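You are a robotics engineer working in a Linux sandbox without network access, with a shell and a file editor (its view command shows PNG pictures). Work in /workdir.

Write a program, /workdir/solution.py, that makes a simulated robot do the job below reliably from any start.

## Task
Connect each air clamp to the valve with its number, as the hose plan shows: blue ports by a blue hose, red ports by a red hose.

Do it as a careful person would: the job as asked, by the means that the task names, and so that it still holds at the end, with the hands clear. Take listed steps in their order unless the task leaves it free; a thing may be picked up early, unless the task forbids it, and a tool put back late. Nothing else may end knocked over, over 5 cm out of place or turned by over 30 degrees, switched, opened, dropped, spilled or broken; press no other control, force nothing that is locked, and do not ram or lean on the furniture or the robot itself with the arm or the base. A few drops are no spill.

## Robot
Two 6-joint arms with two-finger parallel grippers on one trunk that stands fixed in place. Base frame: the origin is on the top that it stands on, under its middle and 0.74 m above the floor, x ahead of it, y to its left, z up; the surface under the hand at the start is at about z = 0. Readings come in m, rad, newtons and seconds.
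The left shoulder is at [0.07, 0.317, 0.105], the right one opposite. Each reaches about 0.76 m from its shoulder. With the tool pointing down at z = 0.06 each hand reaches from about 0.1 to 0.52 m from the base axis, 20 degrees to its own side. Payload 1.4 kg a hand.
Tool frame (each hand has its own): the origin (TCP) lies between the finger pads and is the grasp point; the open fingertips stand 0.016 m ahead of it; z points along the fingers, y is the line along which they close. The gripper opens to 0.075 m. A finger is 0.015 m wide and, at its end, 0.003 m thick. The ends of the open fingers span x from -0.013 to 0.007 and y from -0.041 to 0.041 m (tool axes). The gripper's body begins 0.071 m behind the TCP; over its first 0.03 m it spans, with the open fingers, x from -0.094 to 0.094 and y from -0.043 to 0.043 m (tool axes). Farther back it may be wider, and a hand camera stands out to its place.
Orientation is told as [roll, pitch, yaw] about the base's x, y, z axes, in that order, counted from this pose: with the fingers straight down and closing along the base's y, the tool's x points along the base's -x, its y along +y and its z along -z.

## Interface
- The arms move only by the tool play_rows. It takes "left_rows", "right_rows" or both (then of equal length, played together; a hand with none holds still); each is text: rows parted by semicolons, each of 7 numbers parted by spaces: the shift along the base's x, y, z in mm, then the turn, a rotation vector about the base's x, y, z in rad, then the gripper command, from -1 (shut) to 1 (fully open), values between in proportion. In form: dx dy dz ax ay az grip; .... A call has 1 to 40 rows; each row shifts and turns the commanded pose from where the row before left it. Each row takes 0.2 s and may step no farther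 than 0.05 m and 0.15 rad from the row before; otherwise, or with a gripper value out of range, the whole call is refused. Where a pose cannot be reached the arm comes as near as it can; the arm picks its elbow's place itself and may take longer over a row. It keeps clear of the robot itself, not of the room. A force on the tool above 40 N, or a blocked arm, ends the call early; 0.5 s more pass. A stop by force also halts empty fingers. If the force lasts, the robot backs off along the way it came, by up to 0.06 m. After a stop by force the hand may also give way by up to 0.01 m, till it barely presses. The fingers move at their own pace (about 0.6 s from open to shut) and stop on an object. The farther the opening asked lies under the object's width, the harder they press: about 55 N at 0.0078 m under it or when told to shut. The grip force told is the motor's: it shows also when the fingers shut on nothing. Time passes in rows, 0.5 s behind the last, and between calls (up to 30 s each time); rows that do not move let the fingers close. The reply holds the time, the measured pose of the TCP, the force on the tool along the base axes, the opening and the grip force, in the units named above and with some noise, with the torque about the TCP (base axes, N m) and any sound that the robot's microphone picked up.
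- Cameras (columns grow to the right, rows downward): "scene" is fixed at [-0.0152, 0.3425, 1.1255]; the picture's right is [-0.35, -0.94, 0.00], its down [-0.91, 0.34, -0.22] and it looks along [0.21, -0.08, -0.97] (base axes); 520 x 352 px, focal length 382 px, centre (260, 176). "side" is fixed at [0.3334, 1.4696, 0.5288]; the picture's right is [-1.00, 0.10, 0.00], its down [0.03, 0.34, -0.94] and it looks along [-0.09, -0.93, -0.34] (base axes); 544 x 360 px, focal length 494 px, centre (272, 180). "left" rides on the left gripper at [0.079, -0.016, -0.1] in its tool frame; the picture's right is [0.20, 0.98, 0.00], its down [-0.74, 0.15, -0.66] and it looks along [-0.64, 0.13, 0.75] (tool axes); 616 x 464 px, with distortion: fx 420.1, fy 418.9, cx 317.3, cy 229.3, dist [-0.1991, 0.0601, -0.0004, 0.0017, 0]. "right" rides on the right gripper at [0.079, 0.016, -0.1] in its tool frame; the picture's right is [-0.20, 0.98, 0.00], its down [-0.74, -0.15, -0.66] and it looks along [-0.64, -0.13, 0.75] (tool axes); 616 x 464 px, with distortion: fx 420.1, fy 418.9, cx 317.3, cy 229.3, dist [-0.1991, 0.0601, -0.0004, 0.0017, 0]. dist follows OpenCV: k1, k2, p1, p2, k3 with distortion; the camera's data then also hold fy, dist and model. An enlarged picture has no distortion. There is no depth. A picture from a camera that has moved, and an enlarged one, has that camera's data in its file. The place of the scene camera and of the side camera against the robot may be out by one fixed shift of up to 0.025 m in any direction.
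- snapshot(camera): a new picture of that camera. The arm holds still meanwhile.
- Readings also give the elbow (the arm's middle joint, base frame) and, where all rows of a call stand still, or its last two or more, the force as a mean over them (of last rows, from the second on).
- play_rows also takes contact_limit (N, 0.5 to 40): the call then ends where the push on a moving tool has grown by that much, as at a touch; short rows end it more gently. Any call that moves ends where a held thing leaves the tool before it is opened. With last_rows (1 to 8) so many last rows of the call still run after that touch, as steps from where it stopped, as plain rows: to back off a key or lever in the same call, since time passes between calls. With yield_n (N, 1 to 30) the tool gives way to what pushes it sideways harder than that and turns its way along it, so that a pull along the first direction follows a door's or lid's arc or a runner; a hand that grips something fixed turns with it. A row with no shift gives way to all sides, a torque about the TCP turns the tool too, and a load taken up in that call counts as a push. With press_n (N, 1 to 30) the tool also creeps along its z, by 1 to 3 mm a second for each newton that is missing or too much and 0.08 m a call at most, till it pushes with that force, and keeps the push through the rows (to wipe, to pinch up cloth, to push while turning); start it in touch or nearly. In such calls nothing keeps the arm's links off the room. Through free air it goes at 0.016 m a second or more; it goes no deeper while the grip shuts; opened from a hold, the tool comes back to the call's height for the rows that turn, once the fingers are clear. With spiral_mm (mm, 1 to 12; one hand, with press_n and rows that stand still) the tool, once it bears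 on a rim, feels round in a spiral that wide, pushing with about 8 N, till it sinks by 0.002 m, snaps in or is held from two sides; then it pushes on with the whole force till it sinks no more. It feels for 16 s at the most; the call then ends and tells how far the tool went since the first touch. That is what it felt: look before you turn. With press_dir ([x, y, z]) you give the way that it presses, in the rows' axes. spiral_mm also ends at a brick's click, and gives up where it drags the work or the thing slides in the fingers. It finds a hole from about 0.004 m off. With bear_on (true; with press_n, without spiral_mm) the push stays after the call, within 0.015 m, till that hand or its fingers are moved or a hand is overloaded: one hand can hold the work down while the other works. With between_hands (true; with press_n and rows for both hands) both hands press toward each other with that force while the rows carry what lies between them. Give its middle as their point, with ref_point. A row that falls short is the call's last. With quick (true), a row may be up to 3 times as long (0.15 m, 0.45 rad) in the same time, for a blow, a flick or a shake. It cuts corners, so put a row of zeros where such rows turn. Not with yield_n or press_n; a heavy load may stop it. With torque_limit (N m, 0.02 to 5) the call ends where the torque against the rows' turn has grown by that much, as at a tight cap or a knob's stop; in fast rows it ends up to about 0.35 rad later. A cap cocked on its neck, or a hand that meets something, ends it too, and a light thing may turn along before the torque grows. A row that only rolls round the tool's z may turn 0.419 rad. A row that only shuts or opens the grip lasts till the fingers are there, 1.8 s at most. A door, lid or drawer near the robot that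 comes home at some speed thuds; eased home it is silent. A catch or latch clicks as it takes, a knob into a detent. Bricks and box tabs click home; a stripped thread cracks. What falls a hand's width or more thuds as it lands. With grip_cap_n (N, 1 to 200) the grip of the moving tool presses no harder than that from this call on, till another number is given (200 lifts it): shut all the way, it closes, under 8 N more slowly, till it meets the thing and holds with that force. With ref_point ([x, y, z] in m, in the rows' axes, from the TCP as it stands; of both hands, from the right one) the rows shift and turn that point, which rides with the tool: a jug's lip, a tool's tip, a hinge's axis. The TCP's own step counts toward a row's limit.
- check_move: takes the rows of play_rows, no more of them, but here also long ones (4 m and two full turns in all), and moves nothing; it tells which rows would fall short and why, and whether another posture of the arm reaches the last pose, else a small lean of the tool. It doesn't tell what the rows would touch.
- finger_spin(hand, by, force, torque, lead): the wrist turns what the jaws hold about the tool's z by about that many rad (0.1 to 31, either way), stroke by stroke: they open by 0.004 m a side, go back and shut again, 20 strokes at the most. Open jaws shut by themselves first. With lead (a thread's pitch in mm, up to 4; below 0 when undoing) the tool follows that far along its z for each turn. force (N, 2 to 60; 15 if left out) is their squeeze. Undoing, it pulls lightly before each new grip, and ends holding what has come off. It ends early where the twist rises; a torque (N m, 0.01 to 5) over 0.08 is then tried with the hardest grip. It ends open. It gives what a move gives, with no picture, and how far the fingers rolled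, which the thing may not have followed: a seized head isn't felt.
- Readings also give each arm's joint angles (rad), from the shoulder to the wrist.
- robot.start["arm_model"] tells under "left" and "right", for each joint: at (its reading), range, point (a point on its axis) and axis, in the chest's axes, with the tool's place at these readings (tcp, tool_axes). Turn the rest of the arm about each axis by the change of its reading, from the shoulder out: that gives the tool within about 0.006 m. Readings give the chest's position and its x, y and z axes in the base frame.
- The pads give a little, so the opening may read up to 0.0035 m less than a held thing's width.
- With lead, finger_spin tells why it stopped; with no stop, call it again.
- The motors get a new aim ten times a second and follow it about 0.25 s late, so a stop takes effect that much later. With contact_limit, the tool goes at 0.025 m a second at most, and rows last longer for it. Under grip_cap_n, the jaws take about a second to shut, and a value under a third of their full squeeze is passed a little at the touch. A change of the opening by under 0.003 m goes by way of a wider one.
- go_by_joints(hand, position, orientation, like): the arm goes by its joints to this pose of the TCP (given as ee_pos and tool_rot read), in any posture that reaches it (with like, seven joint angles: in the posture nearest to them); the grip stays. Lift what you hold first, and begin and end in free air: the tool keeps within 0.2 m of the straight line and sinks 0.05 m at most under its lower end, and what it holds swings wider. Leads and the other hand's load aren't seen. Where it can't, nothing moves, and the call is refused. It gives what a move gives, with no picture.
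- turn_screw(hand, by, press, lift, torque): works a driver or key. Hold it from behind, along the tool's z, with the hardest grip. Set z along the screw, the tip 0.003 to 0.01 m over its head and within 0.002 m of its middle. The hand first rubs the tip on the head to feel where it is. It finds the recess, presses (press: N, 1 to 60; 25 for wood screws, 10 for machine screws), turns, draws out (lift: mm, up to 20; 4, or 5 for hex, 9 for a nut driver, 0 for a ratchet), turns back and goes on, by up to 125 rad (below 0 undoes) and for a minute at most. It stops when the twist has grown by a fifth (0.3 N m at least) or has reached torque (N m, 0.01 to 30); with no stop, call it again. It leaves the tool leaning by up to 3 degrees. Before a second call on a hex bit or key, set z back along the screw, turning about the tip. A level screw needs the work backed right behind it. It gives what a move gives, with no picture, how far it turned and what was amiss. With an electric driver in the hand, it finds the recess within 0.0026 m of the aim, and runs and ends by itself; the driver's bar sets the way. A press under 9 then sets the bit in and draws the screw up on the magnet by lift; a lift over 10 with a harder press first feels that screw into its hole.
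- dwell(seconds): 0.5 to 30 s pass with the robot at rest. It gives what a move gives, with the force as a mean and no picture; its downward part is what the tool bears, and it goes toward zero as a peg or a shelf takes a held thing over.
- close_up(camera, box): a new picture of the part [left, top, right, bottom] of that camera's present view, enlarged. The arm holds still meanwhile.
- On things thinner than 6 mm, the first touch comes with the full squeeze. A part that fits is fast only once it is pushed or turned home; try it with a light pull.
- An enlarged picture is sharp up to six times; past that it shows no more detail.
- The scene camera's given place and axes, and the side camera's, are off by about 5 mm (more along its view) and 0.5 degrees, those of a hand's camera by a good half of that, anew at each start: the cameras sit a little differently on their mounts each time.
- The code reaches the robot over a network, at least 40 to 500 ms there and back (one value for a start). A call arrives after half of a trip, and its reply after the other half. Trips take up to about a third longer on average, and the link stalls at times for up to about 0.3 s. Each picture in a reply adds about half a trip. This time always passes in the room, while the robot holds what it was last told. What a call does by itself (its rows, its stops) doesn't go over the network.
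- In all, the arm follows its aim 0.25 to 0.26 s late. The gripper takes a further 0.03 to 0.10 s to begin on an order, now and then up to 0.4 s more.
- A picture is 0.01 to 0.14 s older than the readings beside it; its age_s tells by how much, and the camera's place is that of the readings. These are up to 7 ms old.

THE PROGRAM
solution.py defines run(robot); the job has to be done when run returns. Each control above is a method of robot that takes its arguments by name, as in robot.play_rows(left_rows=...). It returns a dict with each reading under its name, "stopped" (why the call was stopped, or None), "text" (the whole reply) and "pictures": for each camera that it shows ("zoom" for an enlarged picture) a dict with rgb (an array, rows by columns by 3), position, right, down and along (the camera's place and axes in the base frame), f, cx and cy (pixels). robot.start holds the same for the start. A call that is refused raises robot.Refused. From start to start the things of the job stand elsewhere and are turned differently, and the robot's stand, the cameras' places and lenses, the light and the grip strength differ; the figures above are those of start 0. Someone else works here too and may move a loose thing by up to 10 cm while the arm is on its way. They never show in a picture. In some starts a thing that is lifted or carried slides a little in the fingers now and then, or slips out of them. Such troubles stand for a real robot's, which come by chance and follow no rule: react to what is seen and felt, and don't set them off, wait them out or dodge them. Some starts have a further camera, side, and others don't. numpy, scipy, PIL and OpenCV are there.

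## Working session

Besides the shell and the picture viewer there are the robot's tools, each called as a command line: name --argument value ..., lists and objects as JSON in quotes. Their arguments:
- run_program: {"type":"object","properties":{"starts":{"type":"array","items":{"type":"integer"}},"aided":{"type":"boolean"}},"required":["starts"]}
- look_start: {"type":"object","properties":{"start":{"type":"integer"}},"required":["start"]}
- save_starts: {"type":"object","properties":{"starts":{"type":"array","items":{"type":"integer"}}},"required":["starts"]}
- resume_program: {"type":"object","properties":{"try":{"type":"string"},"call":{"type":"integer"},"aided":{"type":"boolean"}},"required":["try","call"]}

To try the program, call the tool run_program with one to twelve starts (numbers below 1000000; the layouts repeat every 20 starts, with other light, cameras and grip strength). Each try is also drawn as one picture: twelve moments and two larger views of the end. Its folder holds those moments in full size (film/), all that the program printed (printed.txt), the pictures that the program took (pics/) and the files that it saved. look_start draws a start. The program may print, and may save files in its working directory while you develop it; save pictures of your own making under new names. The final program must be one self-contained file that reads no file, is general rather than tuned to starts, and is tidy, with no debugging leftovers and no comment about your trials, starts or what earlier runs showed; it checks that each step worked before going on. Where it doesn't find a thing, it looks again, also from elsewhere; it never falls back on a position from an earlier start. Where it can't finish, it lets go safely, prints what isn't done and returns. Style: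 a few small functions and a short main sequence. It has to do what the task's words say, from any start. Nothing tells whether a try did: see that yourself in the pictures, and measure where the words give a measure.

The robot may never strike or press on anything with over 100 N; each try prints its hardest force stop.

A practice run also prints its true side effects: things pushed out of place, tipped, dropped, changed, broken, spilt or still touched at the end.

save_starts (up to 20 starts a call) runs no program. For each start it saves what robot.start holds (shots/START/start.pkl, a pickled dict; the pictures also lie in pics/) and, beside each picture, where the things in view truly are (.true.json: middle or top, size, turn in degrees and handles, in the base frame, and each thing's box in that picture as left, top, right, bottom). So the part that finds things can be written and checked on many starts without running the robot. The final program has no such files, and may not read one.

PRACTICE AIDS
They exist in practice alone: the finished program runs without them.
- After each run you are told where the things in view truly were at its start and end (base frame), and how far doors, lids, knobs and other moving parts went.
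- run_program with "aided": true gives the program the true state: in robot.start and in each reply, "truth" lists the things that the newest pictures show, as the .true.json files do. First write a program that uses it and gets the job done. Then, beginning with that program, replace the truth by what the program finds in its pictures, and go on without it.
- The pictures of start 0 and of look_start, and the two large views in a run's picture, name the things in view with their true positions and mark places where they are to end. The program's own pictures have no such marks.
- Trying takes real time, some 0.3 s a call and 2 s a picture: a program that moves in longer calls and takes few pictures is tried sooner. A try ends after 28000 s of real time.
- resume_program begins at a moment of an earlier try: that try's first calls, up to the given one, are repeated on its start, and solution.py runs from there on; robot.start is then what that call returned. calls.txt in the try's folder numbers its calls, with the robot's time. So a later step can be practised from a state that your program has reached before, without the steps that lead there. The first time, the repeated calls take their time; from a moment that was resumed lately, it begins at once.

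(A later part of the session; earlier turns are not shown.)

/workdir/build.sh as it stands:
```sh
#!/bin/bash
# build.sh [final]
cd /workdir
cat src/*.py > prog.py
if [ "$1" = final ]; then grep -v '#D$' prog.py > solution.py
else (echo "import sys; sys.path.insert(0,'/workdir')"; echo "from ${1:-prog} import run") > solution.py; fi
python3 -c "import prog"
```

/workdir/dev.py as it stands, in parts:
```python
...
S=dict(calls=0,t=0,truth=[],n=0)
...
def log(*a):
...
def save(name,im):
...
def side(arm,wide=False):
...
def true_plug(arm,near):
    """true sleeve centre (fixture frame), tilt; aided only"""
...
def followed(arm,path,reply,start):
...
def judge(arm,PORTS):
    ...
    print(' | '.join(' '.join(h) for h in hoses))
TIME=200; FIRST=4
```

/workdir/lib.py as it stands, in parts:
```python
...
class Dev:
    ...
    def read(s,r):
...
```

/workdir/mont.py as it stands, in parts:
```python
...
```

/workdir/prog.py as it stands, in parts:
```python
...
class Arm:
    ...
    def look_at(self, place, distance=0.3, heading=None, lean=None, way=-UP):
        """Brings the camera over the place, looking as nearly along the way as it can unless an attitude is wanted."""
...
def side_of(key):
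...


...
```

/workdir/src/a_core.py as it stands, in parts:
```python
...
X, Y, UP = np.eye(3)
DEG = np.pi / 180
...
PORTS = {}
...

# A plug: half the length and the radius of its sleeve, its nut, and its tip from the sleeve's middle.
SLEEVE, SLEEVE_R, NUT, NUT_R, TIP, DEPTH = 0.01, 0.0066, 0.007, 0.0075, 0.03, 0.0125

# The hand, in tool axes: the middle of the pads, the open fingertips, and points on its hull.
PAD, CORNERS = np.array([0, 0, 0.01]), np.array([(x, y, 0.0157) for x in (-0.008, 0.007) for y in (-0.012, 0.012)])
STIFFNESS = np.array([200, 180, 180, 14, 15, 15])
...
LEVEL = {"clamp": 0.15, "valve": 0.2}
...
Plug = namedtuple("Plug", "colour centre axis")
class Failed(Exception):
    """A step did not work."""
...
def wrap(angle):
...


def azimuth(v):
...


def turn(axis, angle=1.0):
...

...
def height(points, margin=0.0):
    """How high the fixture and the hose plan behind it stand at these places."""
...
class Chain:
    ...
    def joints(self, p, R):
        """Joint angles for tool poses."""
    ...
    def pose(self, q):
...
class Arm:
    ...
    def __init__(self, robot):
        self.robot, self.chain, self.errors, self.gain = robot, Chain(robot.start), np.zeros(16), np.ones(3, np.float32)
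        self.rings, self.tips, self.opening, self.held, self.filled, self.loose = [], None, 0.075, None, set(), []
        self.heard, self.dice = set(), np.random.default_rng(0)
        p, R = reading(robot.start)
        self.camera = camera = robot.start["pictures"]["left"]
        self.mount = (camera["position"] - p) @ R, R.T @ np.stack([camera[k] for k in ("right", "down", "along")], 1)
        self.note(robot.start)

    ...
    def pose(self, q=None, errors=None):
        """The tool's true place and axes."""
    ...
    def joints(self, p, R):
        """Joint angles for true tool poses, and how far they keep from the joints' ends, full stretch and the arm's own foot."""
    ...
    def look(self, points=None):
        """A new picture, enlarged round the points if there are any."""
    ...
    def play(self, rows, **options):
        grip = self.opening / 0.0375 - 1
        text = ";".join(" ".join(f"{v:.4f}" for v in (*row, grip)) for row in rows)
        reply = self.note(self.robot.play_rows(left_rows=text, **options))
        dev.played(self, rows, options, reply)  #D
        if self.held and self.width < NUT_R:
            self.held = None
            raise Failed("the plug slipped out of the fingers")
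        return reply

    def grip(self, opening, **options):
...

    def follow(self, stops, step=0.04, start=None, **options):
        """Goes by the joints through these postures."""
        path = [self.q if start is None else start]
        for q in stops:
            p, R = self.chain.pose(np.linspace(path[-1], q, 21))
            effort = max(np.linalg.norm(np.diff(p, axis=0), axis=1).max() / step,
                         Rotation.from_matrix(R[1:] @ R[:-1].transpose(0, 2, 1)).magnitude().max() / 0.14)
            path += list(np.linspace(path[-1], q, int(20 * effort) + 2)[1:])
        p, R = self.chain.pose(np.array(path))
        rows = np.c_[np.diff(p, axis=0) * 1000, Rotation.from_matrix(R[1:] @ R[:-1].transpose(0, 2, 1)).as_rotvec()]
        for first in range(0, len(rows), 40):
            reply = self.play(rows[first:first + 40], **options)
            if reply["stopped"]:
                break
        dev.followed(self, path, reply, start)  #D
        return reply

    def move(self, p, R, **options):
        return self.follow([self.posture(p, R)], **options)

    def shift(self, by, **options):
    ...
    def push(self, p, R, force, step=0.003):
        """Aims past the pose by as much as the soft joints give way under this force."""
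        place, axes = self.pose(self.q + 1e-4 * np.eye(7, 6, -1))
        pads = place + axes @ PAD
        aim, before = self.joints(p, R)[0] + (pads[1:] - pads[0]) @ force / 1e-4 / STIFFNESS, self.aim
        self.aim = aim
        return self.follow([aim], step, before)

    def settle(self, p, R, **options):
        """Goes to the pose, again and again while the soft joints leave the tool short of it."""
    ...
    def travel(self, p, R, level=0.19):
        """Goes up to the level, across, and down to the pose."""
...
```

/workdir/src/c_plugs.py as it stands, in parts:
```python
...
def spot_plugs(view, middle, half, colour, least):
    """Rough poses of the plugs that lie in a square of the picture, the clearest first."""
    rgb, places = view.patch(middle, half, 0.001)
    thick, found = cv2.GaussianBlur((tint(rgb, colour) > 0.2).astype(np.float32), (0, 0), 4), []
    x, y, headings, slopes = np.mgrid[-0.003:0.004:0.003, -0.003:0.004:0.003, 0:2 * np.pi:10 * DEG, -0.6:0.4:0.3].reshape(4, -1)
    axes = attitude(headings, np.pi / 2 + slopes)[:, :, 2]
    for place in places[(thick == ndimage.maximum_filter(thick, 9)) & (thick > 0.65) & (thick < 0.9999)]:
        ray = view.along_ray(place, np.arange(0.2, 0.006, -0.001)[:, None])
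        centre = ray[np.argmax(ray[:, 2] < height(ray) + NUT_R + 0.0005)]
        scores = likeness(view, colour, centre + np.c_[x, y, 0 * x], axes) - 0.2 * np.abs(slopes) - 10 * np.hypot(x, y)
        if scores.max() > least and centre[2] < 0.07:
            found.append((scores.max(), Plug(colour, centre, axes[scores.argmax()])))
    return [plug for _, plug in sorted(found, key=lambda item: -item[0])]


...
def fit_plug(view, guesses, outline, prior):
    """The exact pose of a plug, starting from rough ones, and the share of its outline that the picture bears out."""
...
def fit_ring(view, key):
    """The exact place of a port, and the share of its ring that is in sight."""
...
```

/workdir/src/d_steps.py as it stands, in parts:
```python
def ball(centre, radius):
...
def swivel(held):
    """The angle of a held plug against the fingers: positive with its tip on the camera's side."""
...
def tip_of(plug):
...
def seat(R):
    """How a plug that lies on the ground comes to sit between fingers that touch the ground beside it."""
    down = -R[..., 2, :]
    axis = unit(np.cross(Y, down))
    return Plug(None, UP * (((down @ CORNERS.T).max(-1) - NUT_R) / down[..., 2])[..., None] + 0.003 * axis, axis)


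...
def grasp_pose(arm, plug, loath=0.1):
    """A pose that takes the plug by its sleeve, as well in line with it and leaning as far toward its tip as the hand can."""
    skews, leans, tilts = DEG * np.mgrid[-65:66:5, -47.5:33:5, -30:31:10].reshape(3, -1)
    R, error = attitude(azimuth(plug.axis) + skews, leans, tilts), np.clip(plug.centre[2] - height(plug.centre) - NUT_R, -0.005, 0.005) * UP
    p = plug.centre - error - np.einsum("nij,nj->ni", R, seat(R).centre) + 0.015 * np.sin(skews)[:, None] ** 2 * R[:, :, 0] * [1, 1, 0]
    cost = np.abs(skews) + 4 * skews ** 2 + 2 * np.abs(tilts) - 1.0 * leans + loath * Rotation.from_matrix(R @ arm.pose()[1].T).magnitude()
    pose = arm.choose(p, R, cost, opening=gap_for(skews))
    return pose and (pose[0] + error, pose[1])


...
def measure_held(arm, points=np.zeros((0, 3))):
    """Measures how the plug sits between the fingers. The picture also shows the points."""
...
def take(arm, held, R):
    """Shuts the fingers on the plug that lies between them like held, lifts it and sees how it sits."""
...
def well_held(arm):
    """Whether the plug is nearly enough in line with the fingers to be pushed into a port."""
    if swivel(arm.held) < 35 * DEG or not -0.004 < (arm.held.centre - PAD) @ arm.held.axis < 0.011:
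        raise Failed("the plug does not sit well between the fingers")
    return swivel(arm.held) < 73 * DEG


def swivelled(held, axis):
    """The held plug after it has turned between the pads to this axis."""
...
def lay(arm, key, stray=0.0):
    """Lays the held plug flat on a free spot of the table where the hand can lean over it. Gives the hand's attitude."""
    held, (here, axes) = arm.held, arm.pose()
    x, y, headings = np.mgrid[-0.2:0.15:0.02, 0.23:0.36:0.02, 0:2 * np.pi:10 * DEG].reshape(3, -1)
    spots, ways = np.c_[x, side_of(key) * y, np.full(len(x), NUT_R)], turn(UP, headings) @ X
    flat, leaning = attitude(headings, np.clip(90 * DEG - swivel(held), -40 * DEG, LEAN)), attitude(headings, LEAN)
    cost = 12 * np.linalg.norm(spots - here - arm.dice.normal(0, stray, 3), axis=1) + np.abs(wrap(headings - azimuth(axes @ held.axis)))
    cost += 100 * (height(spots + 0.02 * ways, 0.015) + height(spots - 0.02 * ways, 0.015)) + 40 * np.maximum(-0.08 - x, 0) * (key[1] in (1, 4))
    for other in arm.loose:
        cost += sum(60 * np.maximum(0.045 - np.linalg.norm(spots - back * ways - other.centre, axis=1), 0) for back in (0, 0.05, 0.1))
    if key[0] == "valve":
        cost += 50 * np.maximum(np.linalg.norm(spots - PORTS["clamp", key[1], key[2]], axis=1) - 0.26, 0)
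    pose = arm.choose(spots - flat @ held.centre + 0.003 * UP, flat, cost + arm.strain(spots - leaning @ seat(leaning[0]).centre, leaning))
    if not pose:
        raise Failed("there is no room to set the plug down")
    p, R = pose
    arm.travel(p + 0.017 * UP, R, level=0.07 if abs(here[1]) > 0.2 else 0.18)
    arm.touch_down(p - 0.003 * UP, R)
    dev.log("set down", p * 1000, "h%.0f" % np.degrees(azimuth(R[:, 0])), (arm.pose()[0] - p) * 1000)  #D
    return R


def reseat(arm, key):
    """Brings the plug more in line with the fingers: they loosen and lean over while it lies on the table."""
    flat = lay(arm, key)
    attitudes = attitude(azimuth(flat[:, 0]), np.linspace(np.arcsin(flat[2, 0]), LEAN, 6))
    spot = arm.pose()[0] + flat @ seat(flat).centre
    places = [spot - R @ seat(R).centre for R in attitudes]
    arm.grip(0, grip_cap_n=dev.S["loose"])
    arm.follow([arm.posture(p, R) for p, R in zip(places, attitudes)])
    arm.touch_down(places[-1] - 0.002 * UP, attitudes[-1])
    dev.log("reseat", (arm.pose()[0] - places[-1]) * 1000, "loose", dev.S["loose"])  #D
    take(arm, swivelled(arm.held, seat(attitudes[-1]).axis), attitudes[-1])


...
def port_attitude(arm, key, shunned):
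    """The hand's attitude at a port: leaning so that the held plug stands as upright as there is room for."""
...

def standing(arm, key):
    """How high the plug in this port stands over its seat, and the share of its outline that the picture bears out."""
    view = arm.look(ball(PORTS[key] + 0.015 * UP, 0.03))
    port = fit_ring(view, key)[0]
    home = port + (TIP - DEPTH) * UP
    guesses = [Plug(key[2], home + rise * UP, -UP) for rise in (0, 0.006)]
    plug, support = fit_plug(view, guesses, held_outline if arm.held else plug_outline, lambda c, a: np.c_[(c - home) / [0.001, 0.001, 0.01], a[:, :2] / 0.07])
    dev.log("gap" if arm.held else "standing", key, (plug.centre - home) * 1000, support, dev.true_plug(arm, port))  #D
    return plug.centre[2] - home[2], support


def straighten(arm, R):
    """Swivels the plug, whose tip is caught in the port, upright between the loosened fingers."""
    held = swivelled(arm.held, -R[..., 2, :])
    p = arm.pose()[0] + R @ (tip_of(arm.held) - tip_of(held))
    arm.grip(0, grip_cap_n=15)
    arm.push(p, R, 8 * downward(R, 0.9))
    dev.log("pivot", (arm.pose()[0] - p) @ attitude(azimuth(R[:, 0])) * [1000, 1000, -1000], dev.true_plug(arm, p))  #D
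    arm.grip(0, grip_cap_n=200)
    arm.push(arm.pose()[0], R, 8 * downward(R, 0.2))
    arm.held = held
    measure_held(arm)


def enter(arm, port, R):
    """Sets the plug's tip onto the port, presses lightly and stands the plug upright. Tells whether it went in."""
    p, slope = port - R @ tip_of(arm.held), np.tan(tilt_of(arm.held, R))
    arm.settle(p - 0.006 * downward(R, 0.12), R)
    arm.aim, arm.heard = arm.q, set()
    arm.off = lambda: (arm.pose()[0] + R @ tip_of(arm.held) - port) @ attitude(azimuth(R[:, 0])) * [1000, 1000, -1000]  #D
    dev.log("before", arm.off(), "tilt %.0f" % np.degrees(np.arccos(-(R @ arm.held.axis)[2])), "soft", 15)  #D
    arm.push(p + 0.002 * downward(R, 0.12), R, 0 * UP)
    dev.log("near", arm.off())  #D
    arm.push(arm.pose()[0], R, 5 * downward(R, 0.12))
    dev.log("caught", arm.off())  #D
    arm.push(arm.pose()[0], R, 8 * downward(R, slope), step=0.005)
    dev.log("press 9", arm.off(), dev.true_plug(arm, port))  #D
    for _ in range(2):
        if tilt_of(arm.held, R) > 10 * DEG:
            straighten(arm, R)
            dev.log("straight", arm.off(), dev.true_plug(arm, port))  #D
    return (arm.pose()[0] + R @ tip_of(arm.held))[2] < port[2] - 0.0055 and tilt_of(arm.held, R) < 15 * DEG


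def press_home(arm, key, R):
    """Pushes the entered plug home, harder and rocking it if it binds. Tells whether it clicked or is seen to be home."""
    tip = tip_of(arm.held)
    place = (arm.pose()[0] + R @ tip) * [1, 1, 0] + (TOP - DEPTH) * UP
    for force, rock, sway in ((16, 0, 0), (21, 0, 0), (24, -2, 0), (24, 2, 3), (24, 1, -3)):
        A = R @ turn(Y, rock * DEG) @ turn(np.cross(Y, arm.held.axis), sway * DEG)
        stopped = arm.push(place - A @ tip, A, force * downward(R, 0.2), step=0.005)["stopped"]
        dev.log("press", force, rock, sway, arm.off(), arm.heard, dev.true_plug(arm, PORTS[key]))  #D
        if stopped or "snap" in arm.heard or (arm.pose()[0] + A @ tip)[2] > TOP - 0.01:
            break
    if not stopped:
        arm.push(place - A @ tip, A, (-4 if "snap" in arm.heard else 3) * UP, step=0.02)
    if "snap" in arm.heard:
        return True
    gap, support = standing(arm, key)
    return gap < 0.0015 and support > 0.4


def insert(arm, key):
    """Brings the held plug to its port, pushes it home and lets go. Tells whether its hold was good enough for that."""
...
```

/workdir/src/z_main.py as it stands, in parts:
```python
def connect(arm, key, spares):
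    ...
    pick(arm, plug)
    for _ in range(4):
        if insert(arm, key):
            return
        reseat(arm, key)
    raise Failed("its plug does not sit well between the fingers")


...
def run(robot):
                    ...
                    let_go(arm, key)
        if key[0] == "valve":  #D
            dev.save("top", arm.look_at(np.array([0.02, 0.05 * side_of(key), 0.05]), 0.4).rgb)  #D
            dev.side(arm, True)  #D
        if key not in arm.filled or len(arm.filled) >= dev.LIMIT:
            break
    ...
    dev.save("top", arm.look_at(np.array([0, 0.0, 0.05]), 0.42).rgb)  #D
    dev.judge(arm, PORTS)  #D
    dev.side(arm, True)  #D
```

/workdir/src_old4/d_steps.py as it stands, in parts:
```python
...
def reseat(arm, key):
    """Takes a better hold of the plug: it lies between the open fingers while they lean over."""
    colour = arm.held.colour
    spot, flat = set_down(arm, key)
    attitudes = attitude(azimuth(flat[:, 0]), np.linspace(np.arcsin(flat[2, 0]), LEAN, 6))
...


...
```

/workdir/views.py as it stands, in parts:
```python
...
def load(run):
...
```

```bash
cd /workdir && sed -n '/^ 110 /,/^ 133 /p' runs/037_start109/log.txt | cut -c1-220; grep -h 'set down' runs/037_start109/log.txt
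```

```text
 110  171.4 held [-0.8  0.4 10. ] phi 62 was 67 support 0.76 TRUE [0.235, -0.03, 0.007] yaw -19.0 tilt 90 | true-mine [-270.7 -181.3  -80.4] mine 38/7
 110  171.4 ring ('valve', 4, 'red') h135 b-55 [ 3.07  1.16 -1.09] 0.89
 111  173.2    . 2 p [142.8 -93.   85.1] h135 b-55 F [-0.7, -0.1, 0.2] M [-0.01, 0.04, 0.02] w14.0 g56   
 112  174.1    . 1 p [142.9 -90.8  83.5] h135 b-55 F [0.3, 0.9, 0.6] M [0.03, 0.0, 0.01] w14.0 g56   
 112  174.1 before [-0.13  0.7   5.75] tilt 7 soft 15
 113  175.4    . 3 p [143.3 -92.   77.2] h135 b-56 F [-2.0, 0.2, 0.6] M [-0.06, -0.01, 0.0] w14.0 g56   
 113  175.4 near [-1.3   0.13 -0.5 ]
 114  177.7    . 8 p [143.7 -93.2  74.8] h135 b-55 F [0.2, -0.7, 6.9] M [-0.02, 0.01, -0.02] w14.0 g56   
 114  177.7 caught [-2.38 -0.37 -2.92]
 115  179.2    . 4 p [145.3 -93.4  69.8] h135 b-55 F [1.7, -0.6, 8.5] M [-0.07, -0.11, -0.02] w14.0 g56   
 116  179.2 press 9 [-3.64  0.59 -7.97] [-123.8 -281.4    1.2] tilt 90
 117  182.2    . 10 p [140.6 -93.   56.3] h134 b-55 F [-4.2, 1.9, 23.6] M [-0.04, -0.06, 0.04] w14.0 g56   
 118  182.2 press 16 0 0 [ -0.1  -2.4 -21.4] set() [-123.8 -281.4    1.2] tilt 90
 119  184.1    . 5 p [139.8 -92.6  53.7] h135 b-54 F [-2.8, 1.9, 30.5] M [-0.11, -0.12, 0.0] w14.0 g56   
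 120  184.1 press 21 0 0 [  0.8  -2.7 -24. ] set() [-123.8 -281.4    1.2] tilt 90
 121  185.7    . 3 p [138.5 -91.9  51.1] h135 b-56 F [-4.9, 3.2, 35.9] M [-0.12, -0.16, 0.0] w14.0 g56   
 122  185.7 press 24 -2 0 [  2.2  -3.2 -26.6] set() [-123.8 -281.4    1.2] tilt 90
 123  187.1    . 2 p [140.6 -92.2  50.4] h135 b-52 F [-6.5, 5.5, 32.7] M [-0.34, -0.61, 0.02] w14.0 g56   
 124  187.1 press 24 2 3 [  0.5  -1.9 -27.3] set() [-123.8 -281.4    1.2] tilt 90
 125  188.8    . 2 p [145.  -95.8  64.4] h135 b-56 F [-10.9, 9.6, 16.6] M [-0.12, -0.07, 0.0] w14.0 g56  stopped in row 2 (left hand): the force on the tool passed its limit at 42 N (the readings 
 126  188.8 press 24 1 -3 [ -5.2  -1.3 -13.3] set() [-123.8 -281.4    1.2] tilt 90
 128  188.8 gap ('valve', 4, 'red') [ 3.02  1.49 -0.31] 0.43 [-123.8 -281.4    1.2] tilt 90
 129  191.3    . 1 p [142.1 -95.2  56.9] h135 b-55 F [-2.2, 1.2, 4.5] M [-0.04, 0.06, -0.02] w26.2 g1   
 130  192.6    . 3 p [111.9 -64.7  79.3] h135 b-53 F [1.6, -0.9, -0.4] M [-0.01, -0.06, 0.04] w26.2 g0   
 132  192.6 standing ('valve', 4, 'red') [-0.13 -0.69  2.31] 0.72 [-123.8 -281.4    1.2] tilt 90
 133  199.2    . 25 p [-56.4 -10.2 310.3] h300 b38 F [0.3, -0.7, -1.2] M [0.03, -0.02, 0.01] w26.2 g0   
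  26   50.4 set down [  -1.6 -272.3   18.4] h50 [-0.09  2.12  0.1 ]
  34   62.2 set down [  -1.6 -271.9   19.8] h50 [ 1.3  -0.75 -1.45]
  90  141.3 set down [ -20.7 -231.2   18.8] h60 [ 0.03  2.08 -1.68]
  98  153.6 set down [ -21.  -231.7   19.8] h60 [-1.05  1.29 -2.57]
 153  228.4 set down [  18.2 -252.8   18.8] h50 [ 1.2  3.5 13.5]
 163  243.9 set down [  19.4 -250.3   21.9] h50 [ 0.3  0.4 10.7]
 173  259.2 set down [  20.7 -248.3   24.3] h50 [ 5.66 -4.11  5.2 ]
 183  276.1 set down [  21.3 -247.6   24.9] h50 [ 0.13 -0.19  5.  ]
 195  293.6 set down [  40.9 -227.9   24.4] h50 [-0.37  1.8   5.49]
```

```bash
cd /workdir && python3 mont.py tmp/m.png 3 1.0 runs/037_start109/dbg/0110_ring.jpg runs/037_start109/dbg/0128_fit.jpg runs/037_start109/dbg/0132_fit.jpg; grep -h ' standing ' runs/03[4-7]*/log.txt | python3 -c "
import sys,re,numpy as np
R=[(float(re.findall(r'\[([^\]]*)\]',l)[0].split()[2]),float(l.split(']')[1].split()[0])) for l in sys.stdin]
R=np.array(sorted(R)); print(len(R)); print(R[:6].T); print(R[-12:].T); print(np.sort(R[:,1])[:12])"
```

```text
144
[[-0.84 -0.76 -0.74 -0.7  -0.63 -0.62]
 [ 0.49  0.58  0.76  0.59  0.52  0.34]]
[[0.57 0.58 0.58 0.58 0.58 0.67 0.67 0.7  0.74 0.74 0.75 2.31]
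 [0.56 0.59 0.62 0.7  0.7  0.65 0.7  0.6  0.57 0.58 0.48 0.72]]
[0.34 0.42 0.45 0.45 0.45 0.48 0.49 0.49 0.51 0.51 0.51 0.52][ WARN:0@0.023] global loadsave.cpp:275 findDecoder imread_('runs/037_start109/dbg/0128_fit.jpg'): can't open/read file: check file path/integrity
[ WARN:0@0.023] global loadsave.cpp:275 findDecoder imread_('runs/037_start109/dbg/0132_fit.jpg'): can't open/read file: check file path/integrity
```

View /workdir/tmp/m.png

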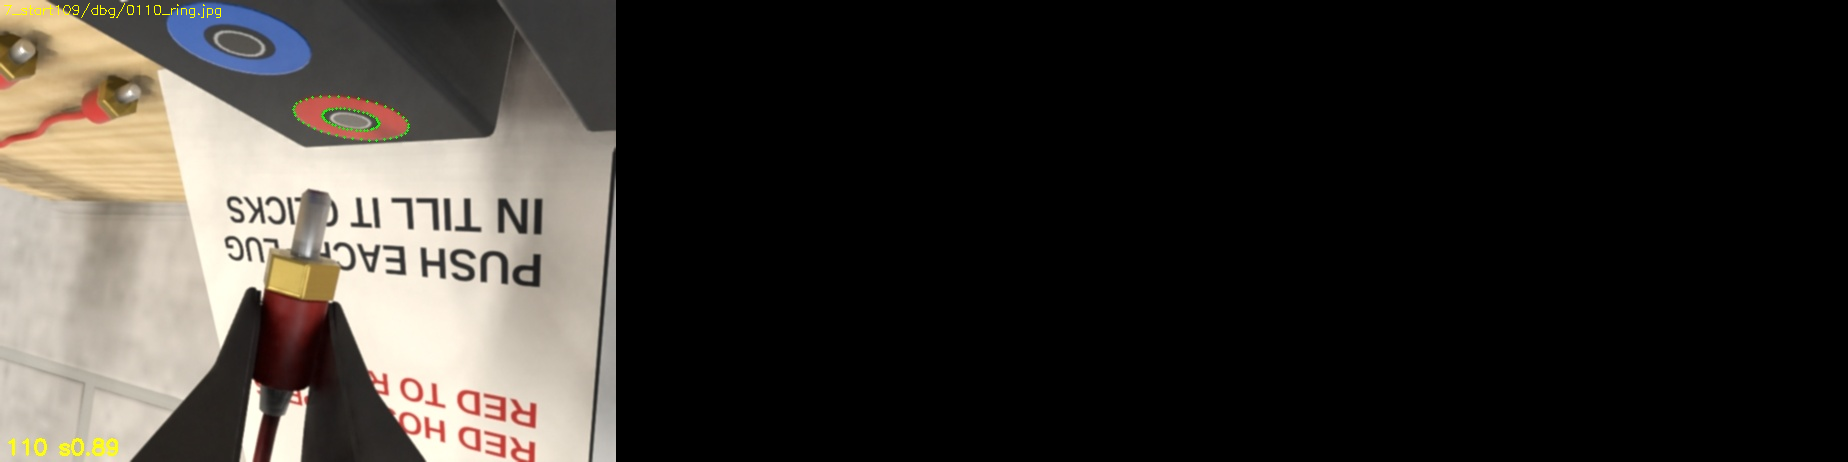

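```bash
cd /workdir && python3 - <<'EOF'
import re
p='src/a_core.py'; s=open(p).read()
s=s.replace('''# A plug: half the length and the radius of its sleeve, its nut, and its tip from the sleeve's middle.
SLEEVE, SLEEVE_R, NUT, NUT_R, TIP, DEPTH = 0.01, 0.0066, 0.007, 0.0075, 0.03, 0.0125
''','''# A plug: half the length and the radius of its sleeve, the length and radius of its nut, its tip from the
# sleeve's middle, how deep that goes into a port, and the height of its axis when it lies.
SLEEVE, SLEEVE_R, NUT, NUT_R, TIP, DEPTH, REST = 0.01, 0.0066, 0.007, 0.0078, 0.03, 0.0125, 0.0075
''')
s=s.replace("self.heard, self.dice = set(), np.random.default_rng(0)","self.heard, self.aim, self.dice = set(), None, np.random.default_rng(0)")
a=s.index('    def follow('); b=s.index('    def move(')
s=s[:a]+'''    def follow(self, stops, step=0.04, pushing=False, **options):
        """Goes by the joints through these postures. The last one stays the aim if the tool is pushing toward it."""
        path, self.aim = [self.q if self.aim is None else self.aim], stops[-1] if pushing else None
        for q in stops:
            p, R = self.chain.pose(np.linspace(path[-1], q, 21))
            effort = max(np.linalg.norm(np.diff(p, axis=0), axis=1).max() / step,
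                         Rotation.from_matrix(R[1:] @ R[:-1].transpose(0, 2, 1)).magnitude().max() / 0.14)
            path += list(np.linspace(path[-1], q, int(20 * effort) + 2)[1:])
        p, R = self.chain.pose(np.array(path))
        rows = np.c_[np.diff(p, axis=0) * 1000, Rotation.from_matrix(R[1:] @ R[:-1].transpose(0, 2, 1)).as_rotvec()]
        for first in range(0, len(rows), 40):
            reply = self.play(rows[first:first + 40], **options)
            if reply["stopped"]:
                break
        dev.followed(self, path, reply, pushing or None)  #D
        return reply

'''+s[b:]
s=s.replace('''        aim, before = self.joints(p, R)[0] + (pads[1:] - pads[0]) @ force / 1e-4 / STIFFNESS, self.aim
        self.aim = aim
        return self.follow([aim], step, before)
''','''        return self.follow([self.joints(p, R)[0] + (pads[1:] - pads[0]) @ force / 1e-4 / STIFFNESS], step, pushing=True)
''')
s=s.replace('''        if self.held and self.width < NUT_R:
''','''        if reply["stopped"]:
            self.aim = None
        if self.held and self.width < NUT_R:
''')
open(p,'w').write(s)

p='src/c_plugs.py'; s=open(p).read()
s=s.replace("height(ray) + NUT_R + 0.0005","height(ray) + REST + 0.0005")
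open(p,'w').write(s)

p='src/d_steps.py'; s=open(p).read()
s=s.replace(".max(-1) - NUT_R) / down[..., 2])[..., None] + 0.003 * axis",".max(-1) - REST) / down[..., 2])[..., None] + 0.0035 * axis")
s=s.replace("height(plug.centre) - NUT_R,","height(plug.centre) - REST,").replace("np.full(len(x), NUT_R)","np.full(len(x), REST)")
s=s.replace("cost += sum(60 * np.maximum(0.045 - np.linalg.norm(spots - back * ways - other.centre, axis=1), 0) for back in (0, 0.05, 0.1))",
            "cost += sum(weight * np.maximum(0.045 - np.linalg.norm(spots - back * ways - other.centre, axis=1), 0) for back, weight in ((0, 150), (0.05, 40)))")
s=s.replace('''def reseat(arm, key):''','''def reseat(arm, key, stray):''').replace("    flat = lay(arm, key)\n","    flat = lay(arm, key, stray)\n")
s=s.replace('''    arm.grip(0, grip_cap_n=dev.S["loose"])''','''    held = swivelled(arm.held, seat(attitudes[-1]).axis)
    arm.grip(0, grip_cap_n=8)''')
s=s.replace('''    dev.log("reseat", (arm.pose()[0] - places[-1]) * 1000, "loose", dev.S["loose"])  #D
    take(arm, swivelled(arm.held, seat(attitudes[-1]).axis), attitudes[-1])''','''    dev.log("reseat", (arm.pose()[0] - places[-1]) * 1000, "loose 8")  #D
    arm.grip(0.0165)
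    take(arm, seat(attitudes[-1])._replace(colour=held.colour), attitudes[-1])''')
s=s.replace('''    held = swivelled(arm.held, seat(attitudes[-1]).axis)
''','''    colour = arm.held.colour
''').replace("_replace(colour=held.colour), attitudes","_replace(colour=colour), attitudes")
s=s.replace("return swivel(arm.held) < 73 * DEG","return swivel(arm.held) < 76 * DEG")
a=s.index('def standing('); b=s.index('def straighten(')
s=s[:a]+'''def standing(arm, key):
    """The plug that stands in this port, how high it is over its seat, and the share of its outline that the picture bears out."""
    view = arm.look(ball(PORTS[key] + 0.015 * UP, 0.03))
    port = fit_ring(view, key)[0]
    home = port + (TIP - DEPTH) * UP
    guesses = [Plug(key[2], home + rise * UP, -UP) for rise in (0, 0.006)]
    plug, support = fit_plug(view, guesses, held_outline if arm.held else plug_outline, lambda c, a: np.c_[(c - home) / [0.001, 0.001, 0.01], a[:, :2] / 0.07])
    dev.log("gap" if arm.held else "standing", key, (plug.centre - home) * 1000, support)  #D
    return plug, plug.centre[2] - home[2], support


'''+s[b:]
s=s.replace("    arm.aim, arm.heard = arm.q, set()\n","    arm.heard -= {\"snap\"}\n")
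s=s.replace(", dev.true_plug(arm, p))",")").replace(", dev.true_plug(arm, port))",")").replace(", dev.true_plug(arm, PORTS[key]))",")")
s=s.replace('''(-4 if "snap" in arm.heard else 3) * UP''','''-2 * UP''')
s=s.replace('''    gap, support = standing(arm, key)
    return gap < 0.0015 and support > 0.4
''','''    _, gap, support = standing(arm, key)
    return gap < 0.0015 and support > 0.4


def release(arm, key, R):
    """Lets go and looks whether the plug is home. One that stands high is taken again and pressed. Tells whether it is home."""
    for _ in range(3):
        arm.grip(0.026, grip_cap_n=200)
        arm.shift(-0.05 * R[:, 2], step=0.02)
        plug, gap, support = standing(arm, key)
        if gap < 0.0013 and support > 0.4 or "snap" in arm.heard and support < 0.5:
            return True
        if support < 0.3:
            raise Failed("the plug fell out of its port")
        held = Plug(key[2], PAD - 0.005 * R[2] + 0.002 * np.cross(Y, R[2]), -R[2])
        arm.settle(plug.centre - R @ held.centre, R, contact_limit=15)
        arm.grip(0)
        arm.held = held
        measure_held(arm)
        if not press_home(arm, key, R):
            break
    return False
''')
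a=s.index('def insert(')
s=s[:a]+'''def plug_in(arm, key, port, R):
    """Pushes the held plug into the port seen at this place and lets go. Tells how far it got."""
    try:
        if not enter(arm, port, R):
            return "missed"
        if not press_home(arm, key, R):
            return "stuck"
    except Failed:
        if arm.held:
            raise
    return "home" if release(arm, key, R) else "stuck"


def insert(arm, key):
    """Brings the held plug to its port and plugs it in. Tells whether its hold was good enough for that."""
    shunned, R, sweep = [], None, 0.04
    for ahead, aside in ((1, 0), (0, 0), (1, 1.5), (1, -1.5), (-1.5, 0), (3, 0), (-3, 0)):
        if not well_held(arm):
            return False
        before, R = R, port_attitude(arm, key, shunned)
        p = PORTS[key] + 0.014 * UP - R @ tip_of(arm.held)
        if before is None or abs(wrap(azimuth(R[:, 0]) - azimuth(before[:, 0]))) > 0.3:
            arm.travel(p - sweep * R[:, 2] + (0.04 - sweep) * UP, R, level=LEVEL[key[0]])
        arm.settle(p, R)
        port, sight = fit_ring(measure_held(arm, ball(PORTS[key], 0.02)), key)
        dev.log("ring", key, "h%.0f b%.0f" % (np.degrees(azimuth(R[:, 0])), np.degrees(np.arcsin(R[2, 0]))), (port - PORTS[key]) * 1000, sight)  #D
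        if sight < 0.4 and len(shunned) < 2:
            shunned.append(azimuth(R[:, 0]))
        elif well_held(arm):
            outcome = plug_in(arm, key, (port if sight > 0.25 else PORTS[key]) + turn(UP, azimuth(R[:, 0])) @ [ahead, aside, 0] / 1000, R)
            if outcome == "home":
                arm.filled.add(key)
                return True
            dev.log("MISSED", outcome)  #D
            if not arm.held:
                break
            arm.push(arm.pose()[0], R, 0 * UP, step=0.02)
            arm.shift(0.025 * UP, step=0.01)
            measure_held(arm)
            if outcome == "stuck" or aside < 0:
                R, sweep = None, 0.02 - sweep
    raise Failed("the plug did not click in")
'''
open(p,'w').write(s)
p='src/z_main.py'; s=open(p).read()
s=re.sub(r'    dev.S\["loose"\].*\n','',s)
s=s.replace('''    for _ in range(4):
        if insert(arm, key):
            return
        reseat(arm, key)
''','''    for stray in (0, 0.02, 0.04):
        if insert(arm, key):
            return
        reseat(arm, key, stray)
    if insert(arm, key):
        return
''')
open(p,'w').write(s)
EOF
sed -i 's/^TIME=200; FIRST=4/TIME=1150; FIRST=0/' dev.py; ./build.sh; grep -n "def reseat" -A16 src/d_steps.py; grep -n "def enter" -A22 src/d_steps.py
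```

```text
198:def reseat(arm, key, stray):
199-    """Brings the plug more in line with the fingers: they loosen and lean over while it lies on the table."""
200-    flat = lay(arm, key, stray)
201-    attitudes = attitude(azimuth(flat[:, 0]), np.linspace(np.arcsin(flat[2, 0]), LEAN, 6))
202-    spot = arm.pose()[0] + flat @ seat(flat).centre
203-    places = [spot - R @ seat(R).centre for R in attitudes]
204-    colour = arm.held.colour
205-    arm.grip(0, grip_cap_n=8)
206-    arm.follow([arm.posture(p, R) for p, R in zip(places, attitudes)])
207-    arm.touch_down(places[-1] - 0.002 * UP, attitudes[-1])
208-    dev.log("reseat", (arm.pose()[0] - places[-1]) * 1000, "loose 8")  #D
209-    arm.grip(0.0165)
210-    take(arm, seat(attitudes[-1])._replace(colour=colour), attitudes[-1])
211-
212-
213-def downward(R, slope):
214-    """A step down that also goes to the camera's side by slope."""
259:def enter(arm, port, R):
260-    """Sets the plug's tip onto the port, presses lightly and stands the plug upright. Tells whether it went in."""
261-    p, slope = port - R @ tip_of(arm.held), np.tan(tilt_of(arm.held, R))
262-    arm.settle(p - 0.006 * downward(R, 0.12), R)
263-    arm.heard -= {"snap"}
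264-    arm.off = lambda: (arm.pose()[0] + R @ tip_of(arm.held) - port) @ attitude(azimuth(R[:, 0])) * [1000, 1000, -1000]  #D
265-    dev.log("before", arm.off(), "tilt %.0f" % np.degrees(np.arccos(-(R @ arm.held.axis)[2])), "soft", 15)  #D
266-    arm.push(p + 0.002 * downward(R, 0.12), R, 0 * UP)
267-    dev.log("near", arm.off())  #D
268-    arm.push(arm.pose()[0], R, 5 * downward(R, 0.12))
269-    dev.log("caught", arm.off())  #D
270-    arm.push(arm.pose()[0], R, 8 * downward(R, slope), step=0.005)
271-    dev.log("press 9", arm.off())  #D
272-    for _ in range(2):
273-        if tilt_of(arm.held, R) > 10 * DEG:
274-            straighten(arm, R)
275-            dev.log("straight", arm.off())  #D
276-    return (arm.pose()[0] + R @ tip_of(arm.held))[2] < port[2] - 0.0055 and tilt_of(arm.held, R) < 15 * DEG
277-
278-
279-def press_home(arm, key, R):
280-    """Pushes the entered plug home, harder and rocking it if it binds. Tells whether it clicked or is seen to be home."""
281-    tip = tip_of(arm.held)
```

```bash
cd /workdir && cat runs/034_start103/printed.txt | cut -c1-600; python3 - <<'EOF'
import pickle,glob
for f in sorted(glob.glob('runs/034_start103/dbg/*held.pkl'))[::9]:
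    d=pickle.load(open(f,'rb')); print(f[-14:],len(d[4]),[ (t['name'][:1]+t['name'][-4:],round(t['centre'][1],2)) for t in d[4]])
EOF
```

```text
stopped at ('valve', 3, 'blue') 16
b v2b:55 c2b:55 | r v1r:55 c1r:55 | b v1b:55 c1b:55 | r c2r:55 v2r:55 | b v3b:55 c3b:55 | r
/0025_held.pkl 16 [('bhose', 0.59), ('bplug', 0.48), ('bplug', 0.51), ('rhose', 0.65), ('rplug', 0.54), ('rplug', 0.54), ('bhose', 0.61), ('bplug', 0.5), ('bplug', 0.51), ('rhose', 0.61), ('rplug', 0.5), ('rplug', 0.5), ('bhose', -0.13), ('bplug', -0.02), ('bplug', -0.01), ('rhose', -0.14)]
/0151_held.pkl 16 [('bhose', 0.59), ('bplug', 0.48), ('bplug', 0.51), ('rhose', 0.41), ('rplug', 0.35), ('rplug', 0.41), ('bhose', 0.41), ('bplug', 0.45), ('bplug', 0.37), ('rhose', 0.61), ('rplug', 0.5), ('rplug', 0.5), ('bhose', -0.13), ('bplug', -0.02), ('bplug', -0.01), ('rhose', -0.14)]
/0343_held.pkl 16 [('bhose', 0.59), ('bplug', 0.48), ('bplug', 0.51), ('rhose', 0.41), ('rplug', 0.35), ('rplug', 0.41), ('bhose', 0.31), ('bplug', 0.35), ('bplug', 0.38), ('rhose', 0.49), ('rplug', 0.41), ('rplug', 0.46), ('bhose', -0.13), ('bplug', -0.02), ('bplug', -0.01), ('rhose', -0.14)]
/0479_held.pkl 16 [('bhose', 0.46), ('bplug', 0.45), ('bplug', 0.38), ('rhose', 0.41), ('rplug', 0.35), ('rplug', 0.41), ('bhose', 0.32), ('bplug', 0.35), ('bplug', 0.38), ('rhose', 0.37), ('rplug', 0.41), ('rplug', 0.28), ('bhose', -0.13), ('bplug', -0.02), ('bplug', -0.01), ('rhose', -0.14)]
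/0619_held.pkl 16 [('bhose', 0.36), ('bplug', 0.28), ('bplug', 0.38), ('rhose', 0.41), ('rplug', 0.35), ('rplug', 0.41), ('bhose', 0.32), ('bplug', 0.35), ('bplug', 0.38), ('rhose', 0.37), ('rplug', 0.41), ('rplug', 0.28), ('bhose', -0.13), ('bplug', -0.02), ('bplug', -0.01), ('rhose', 0.07)]
/0735_held.pkl 16 [('bhose', 0.36), ('bplug', 0.28), ('bplug', 0.38), ('rhose', 0.41), ('rplug', 0.35), ('rplug', 0.41), ('bhose', 0.32), ('bplug', 0.35), ('bplug', 0.38), ('rhose', 0.37), ('rplug', 0.41), ('rplug', 0.28), ('bhose', -0.13), ('bplug', -0.02), ('bplug', -0.01), ('rhose', 0.07)]
/0855_held.pkl 16 [('bhose', 0.36), ('bplug', 0.28), ('bplug', 0.38), ('rhose', 0.41), ('rplug', 0.35), ('rplug', 0.41), ('bhose', 0.32), ('bplug', 0.35), ('bplug', 0.38), ('rhose', 0.37), ('rplug', 0.41), ('rplug', 0.28), ('bhose', -0.13), ('bplug', -0.02), ('bplug', -0.01), ('rhose', 0.07)]
/0970_held.pkl 16 [('bhose', 0.36), ('bplug', 0.28), ('bplug', 0.38), ('rhose', 0.41), ('rplug', 0.35), ('rplug', 0.41), ('bhose', 0.32), ('bplug', 0.35), ('bplug', 0.38), ('rhose', 0.37), ('rplug', 0.41), ('rplug', 0.28), ('bhose', -0.11), ('bplug', -0.02), ('bplug', 0.0), ('rhose', 0.07)]
```

```bash
cd /workdir && python3 - <<'EOF'
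p='src/z_main.py'; s=open(p).read()
s=s.replace('''        if key[0] == "valve":  #D
            dev.save("top", arm.look_at(np.array([0.02, 0.05 * side_of(key), 0.05]), 0.4).rgb)  #D
            dev.side(arm, True)  #D
''','')
s=s.replace("    dev.judge(arm, PORTS)  #D\n","")
open(p,'w').write(s)
EOF
sed -i 's/^TIME=1150/TIME=1300/' dev.py; ./build.sh; cat src/z_main.py | tail -22; (nohup sh -c 'for i in $(seq 1 60); do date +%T; top -b -n 2 -d 5 | grep -E "^%Cpu" | tail -1; sleep 20; done' > tmp/cpu.txt 2>&1 &)
```

```text
        pass
    arm.grip(0.03, grip_cap_n=200)
    arm.shift(0.04 * UP)


def run(robot):
    arm, spares = dev.resume(robot, Arm, calibrate)
    for key in [(kind, n, colour) for n, colour in HOSES[dev.FIRST:] for kind in ("clamp", "valve")]:
        for _ in range(6):
            if key not in arm.filled and dev.S['t'] < dev.TIME:
                dev.checkpoint(arm, spares, key)  #D
                try:
                    connect(arm, key, spares)
                except Failed as reason:
                    dev.log("FAILED", key, reason)  #D
                    dev.side(arm, True)  #D
                    let_go(arm, key)
        if key not in arm.filled or len(arm.filled) >= dev.LIMIT:
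            break
    print("stopped at", key, len(arm.filled))
    dev.save("top", arm.look_at(np.array([0, 0.0, 0.05]), 0.42).rgb)  #D
    dev.side(arm, True)  #D
```

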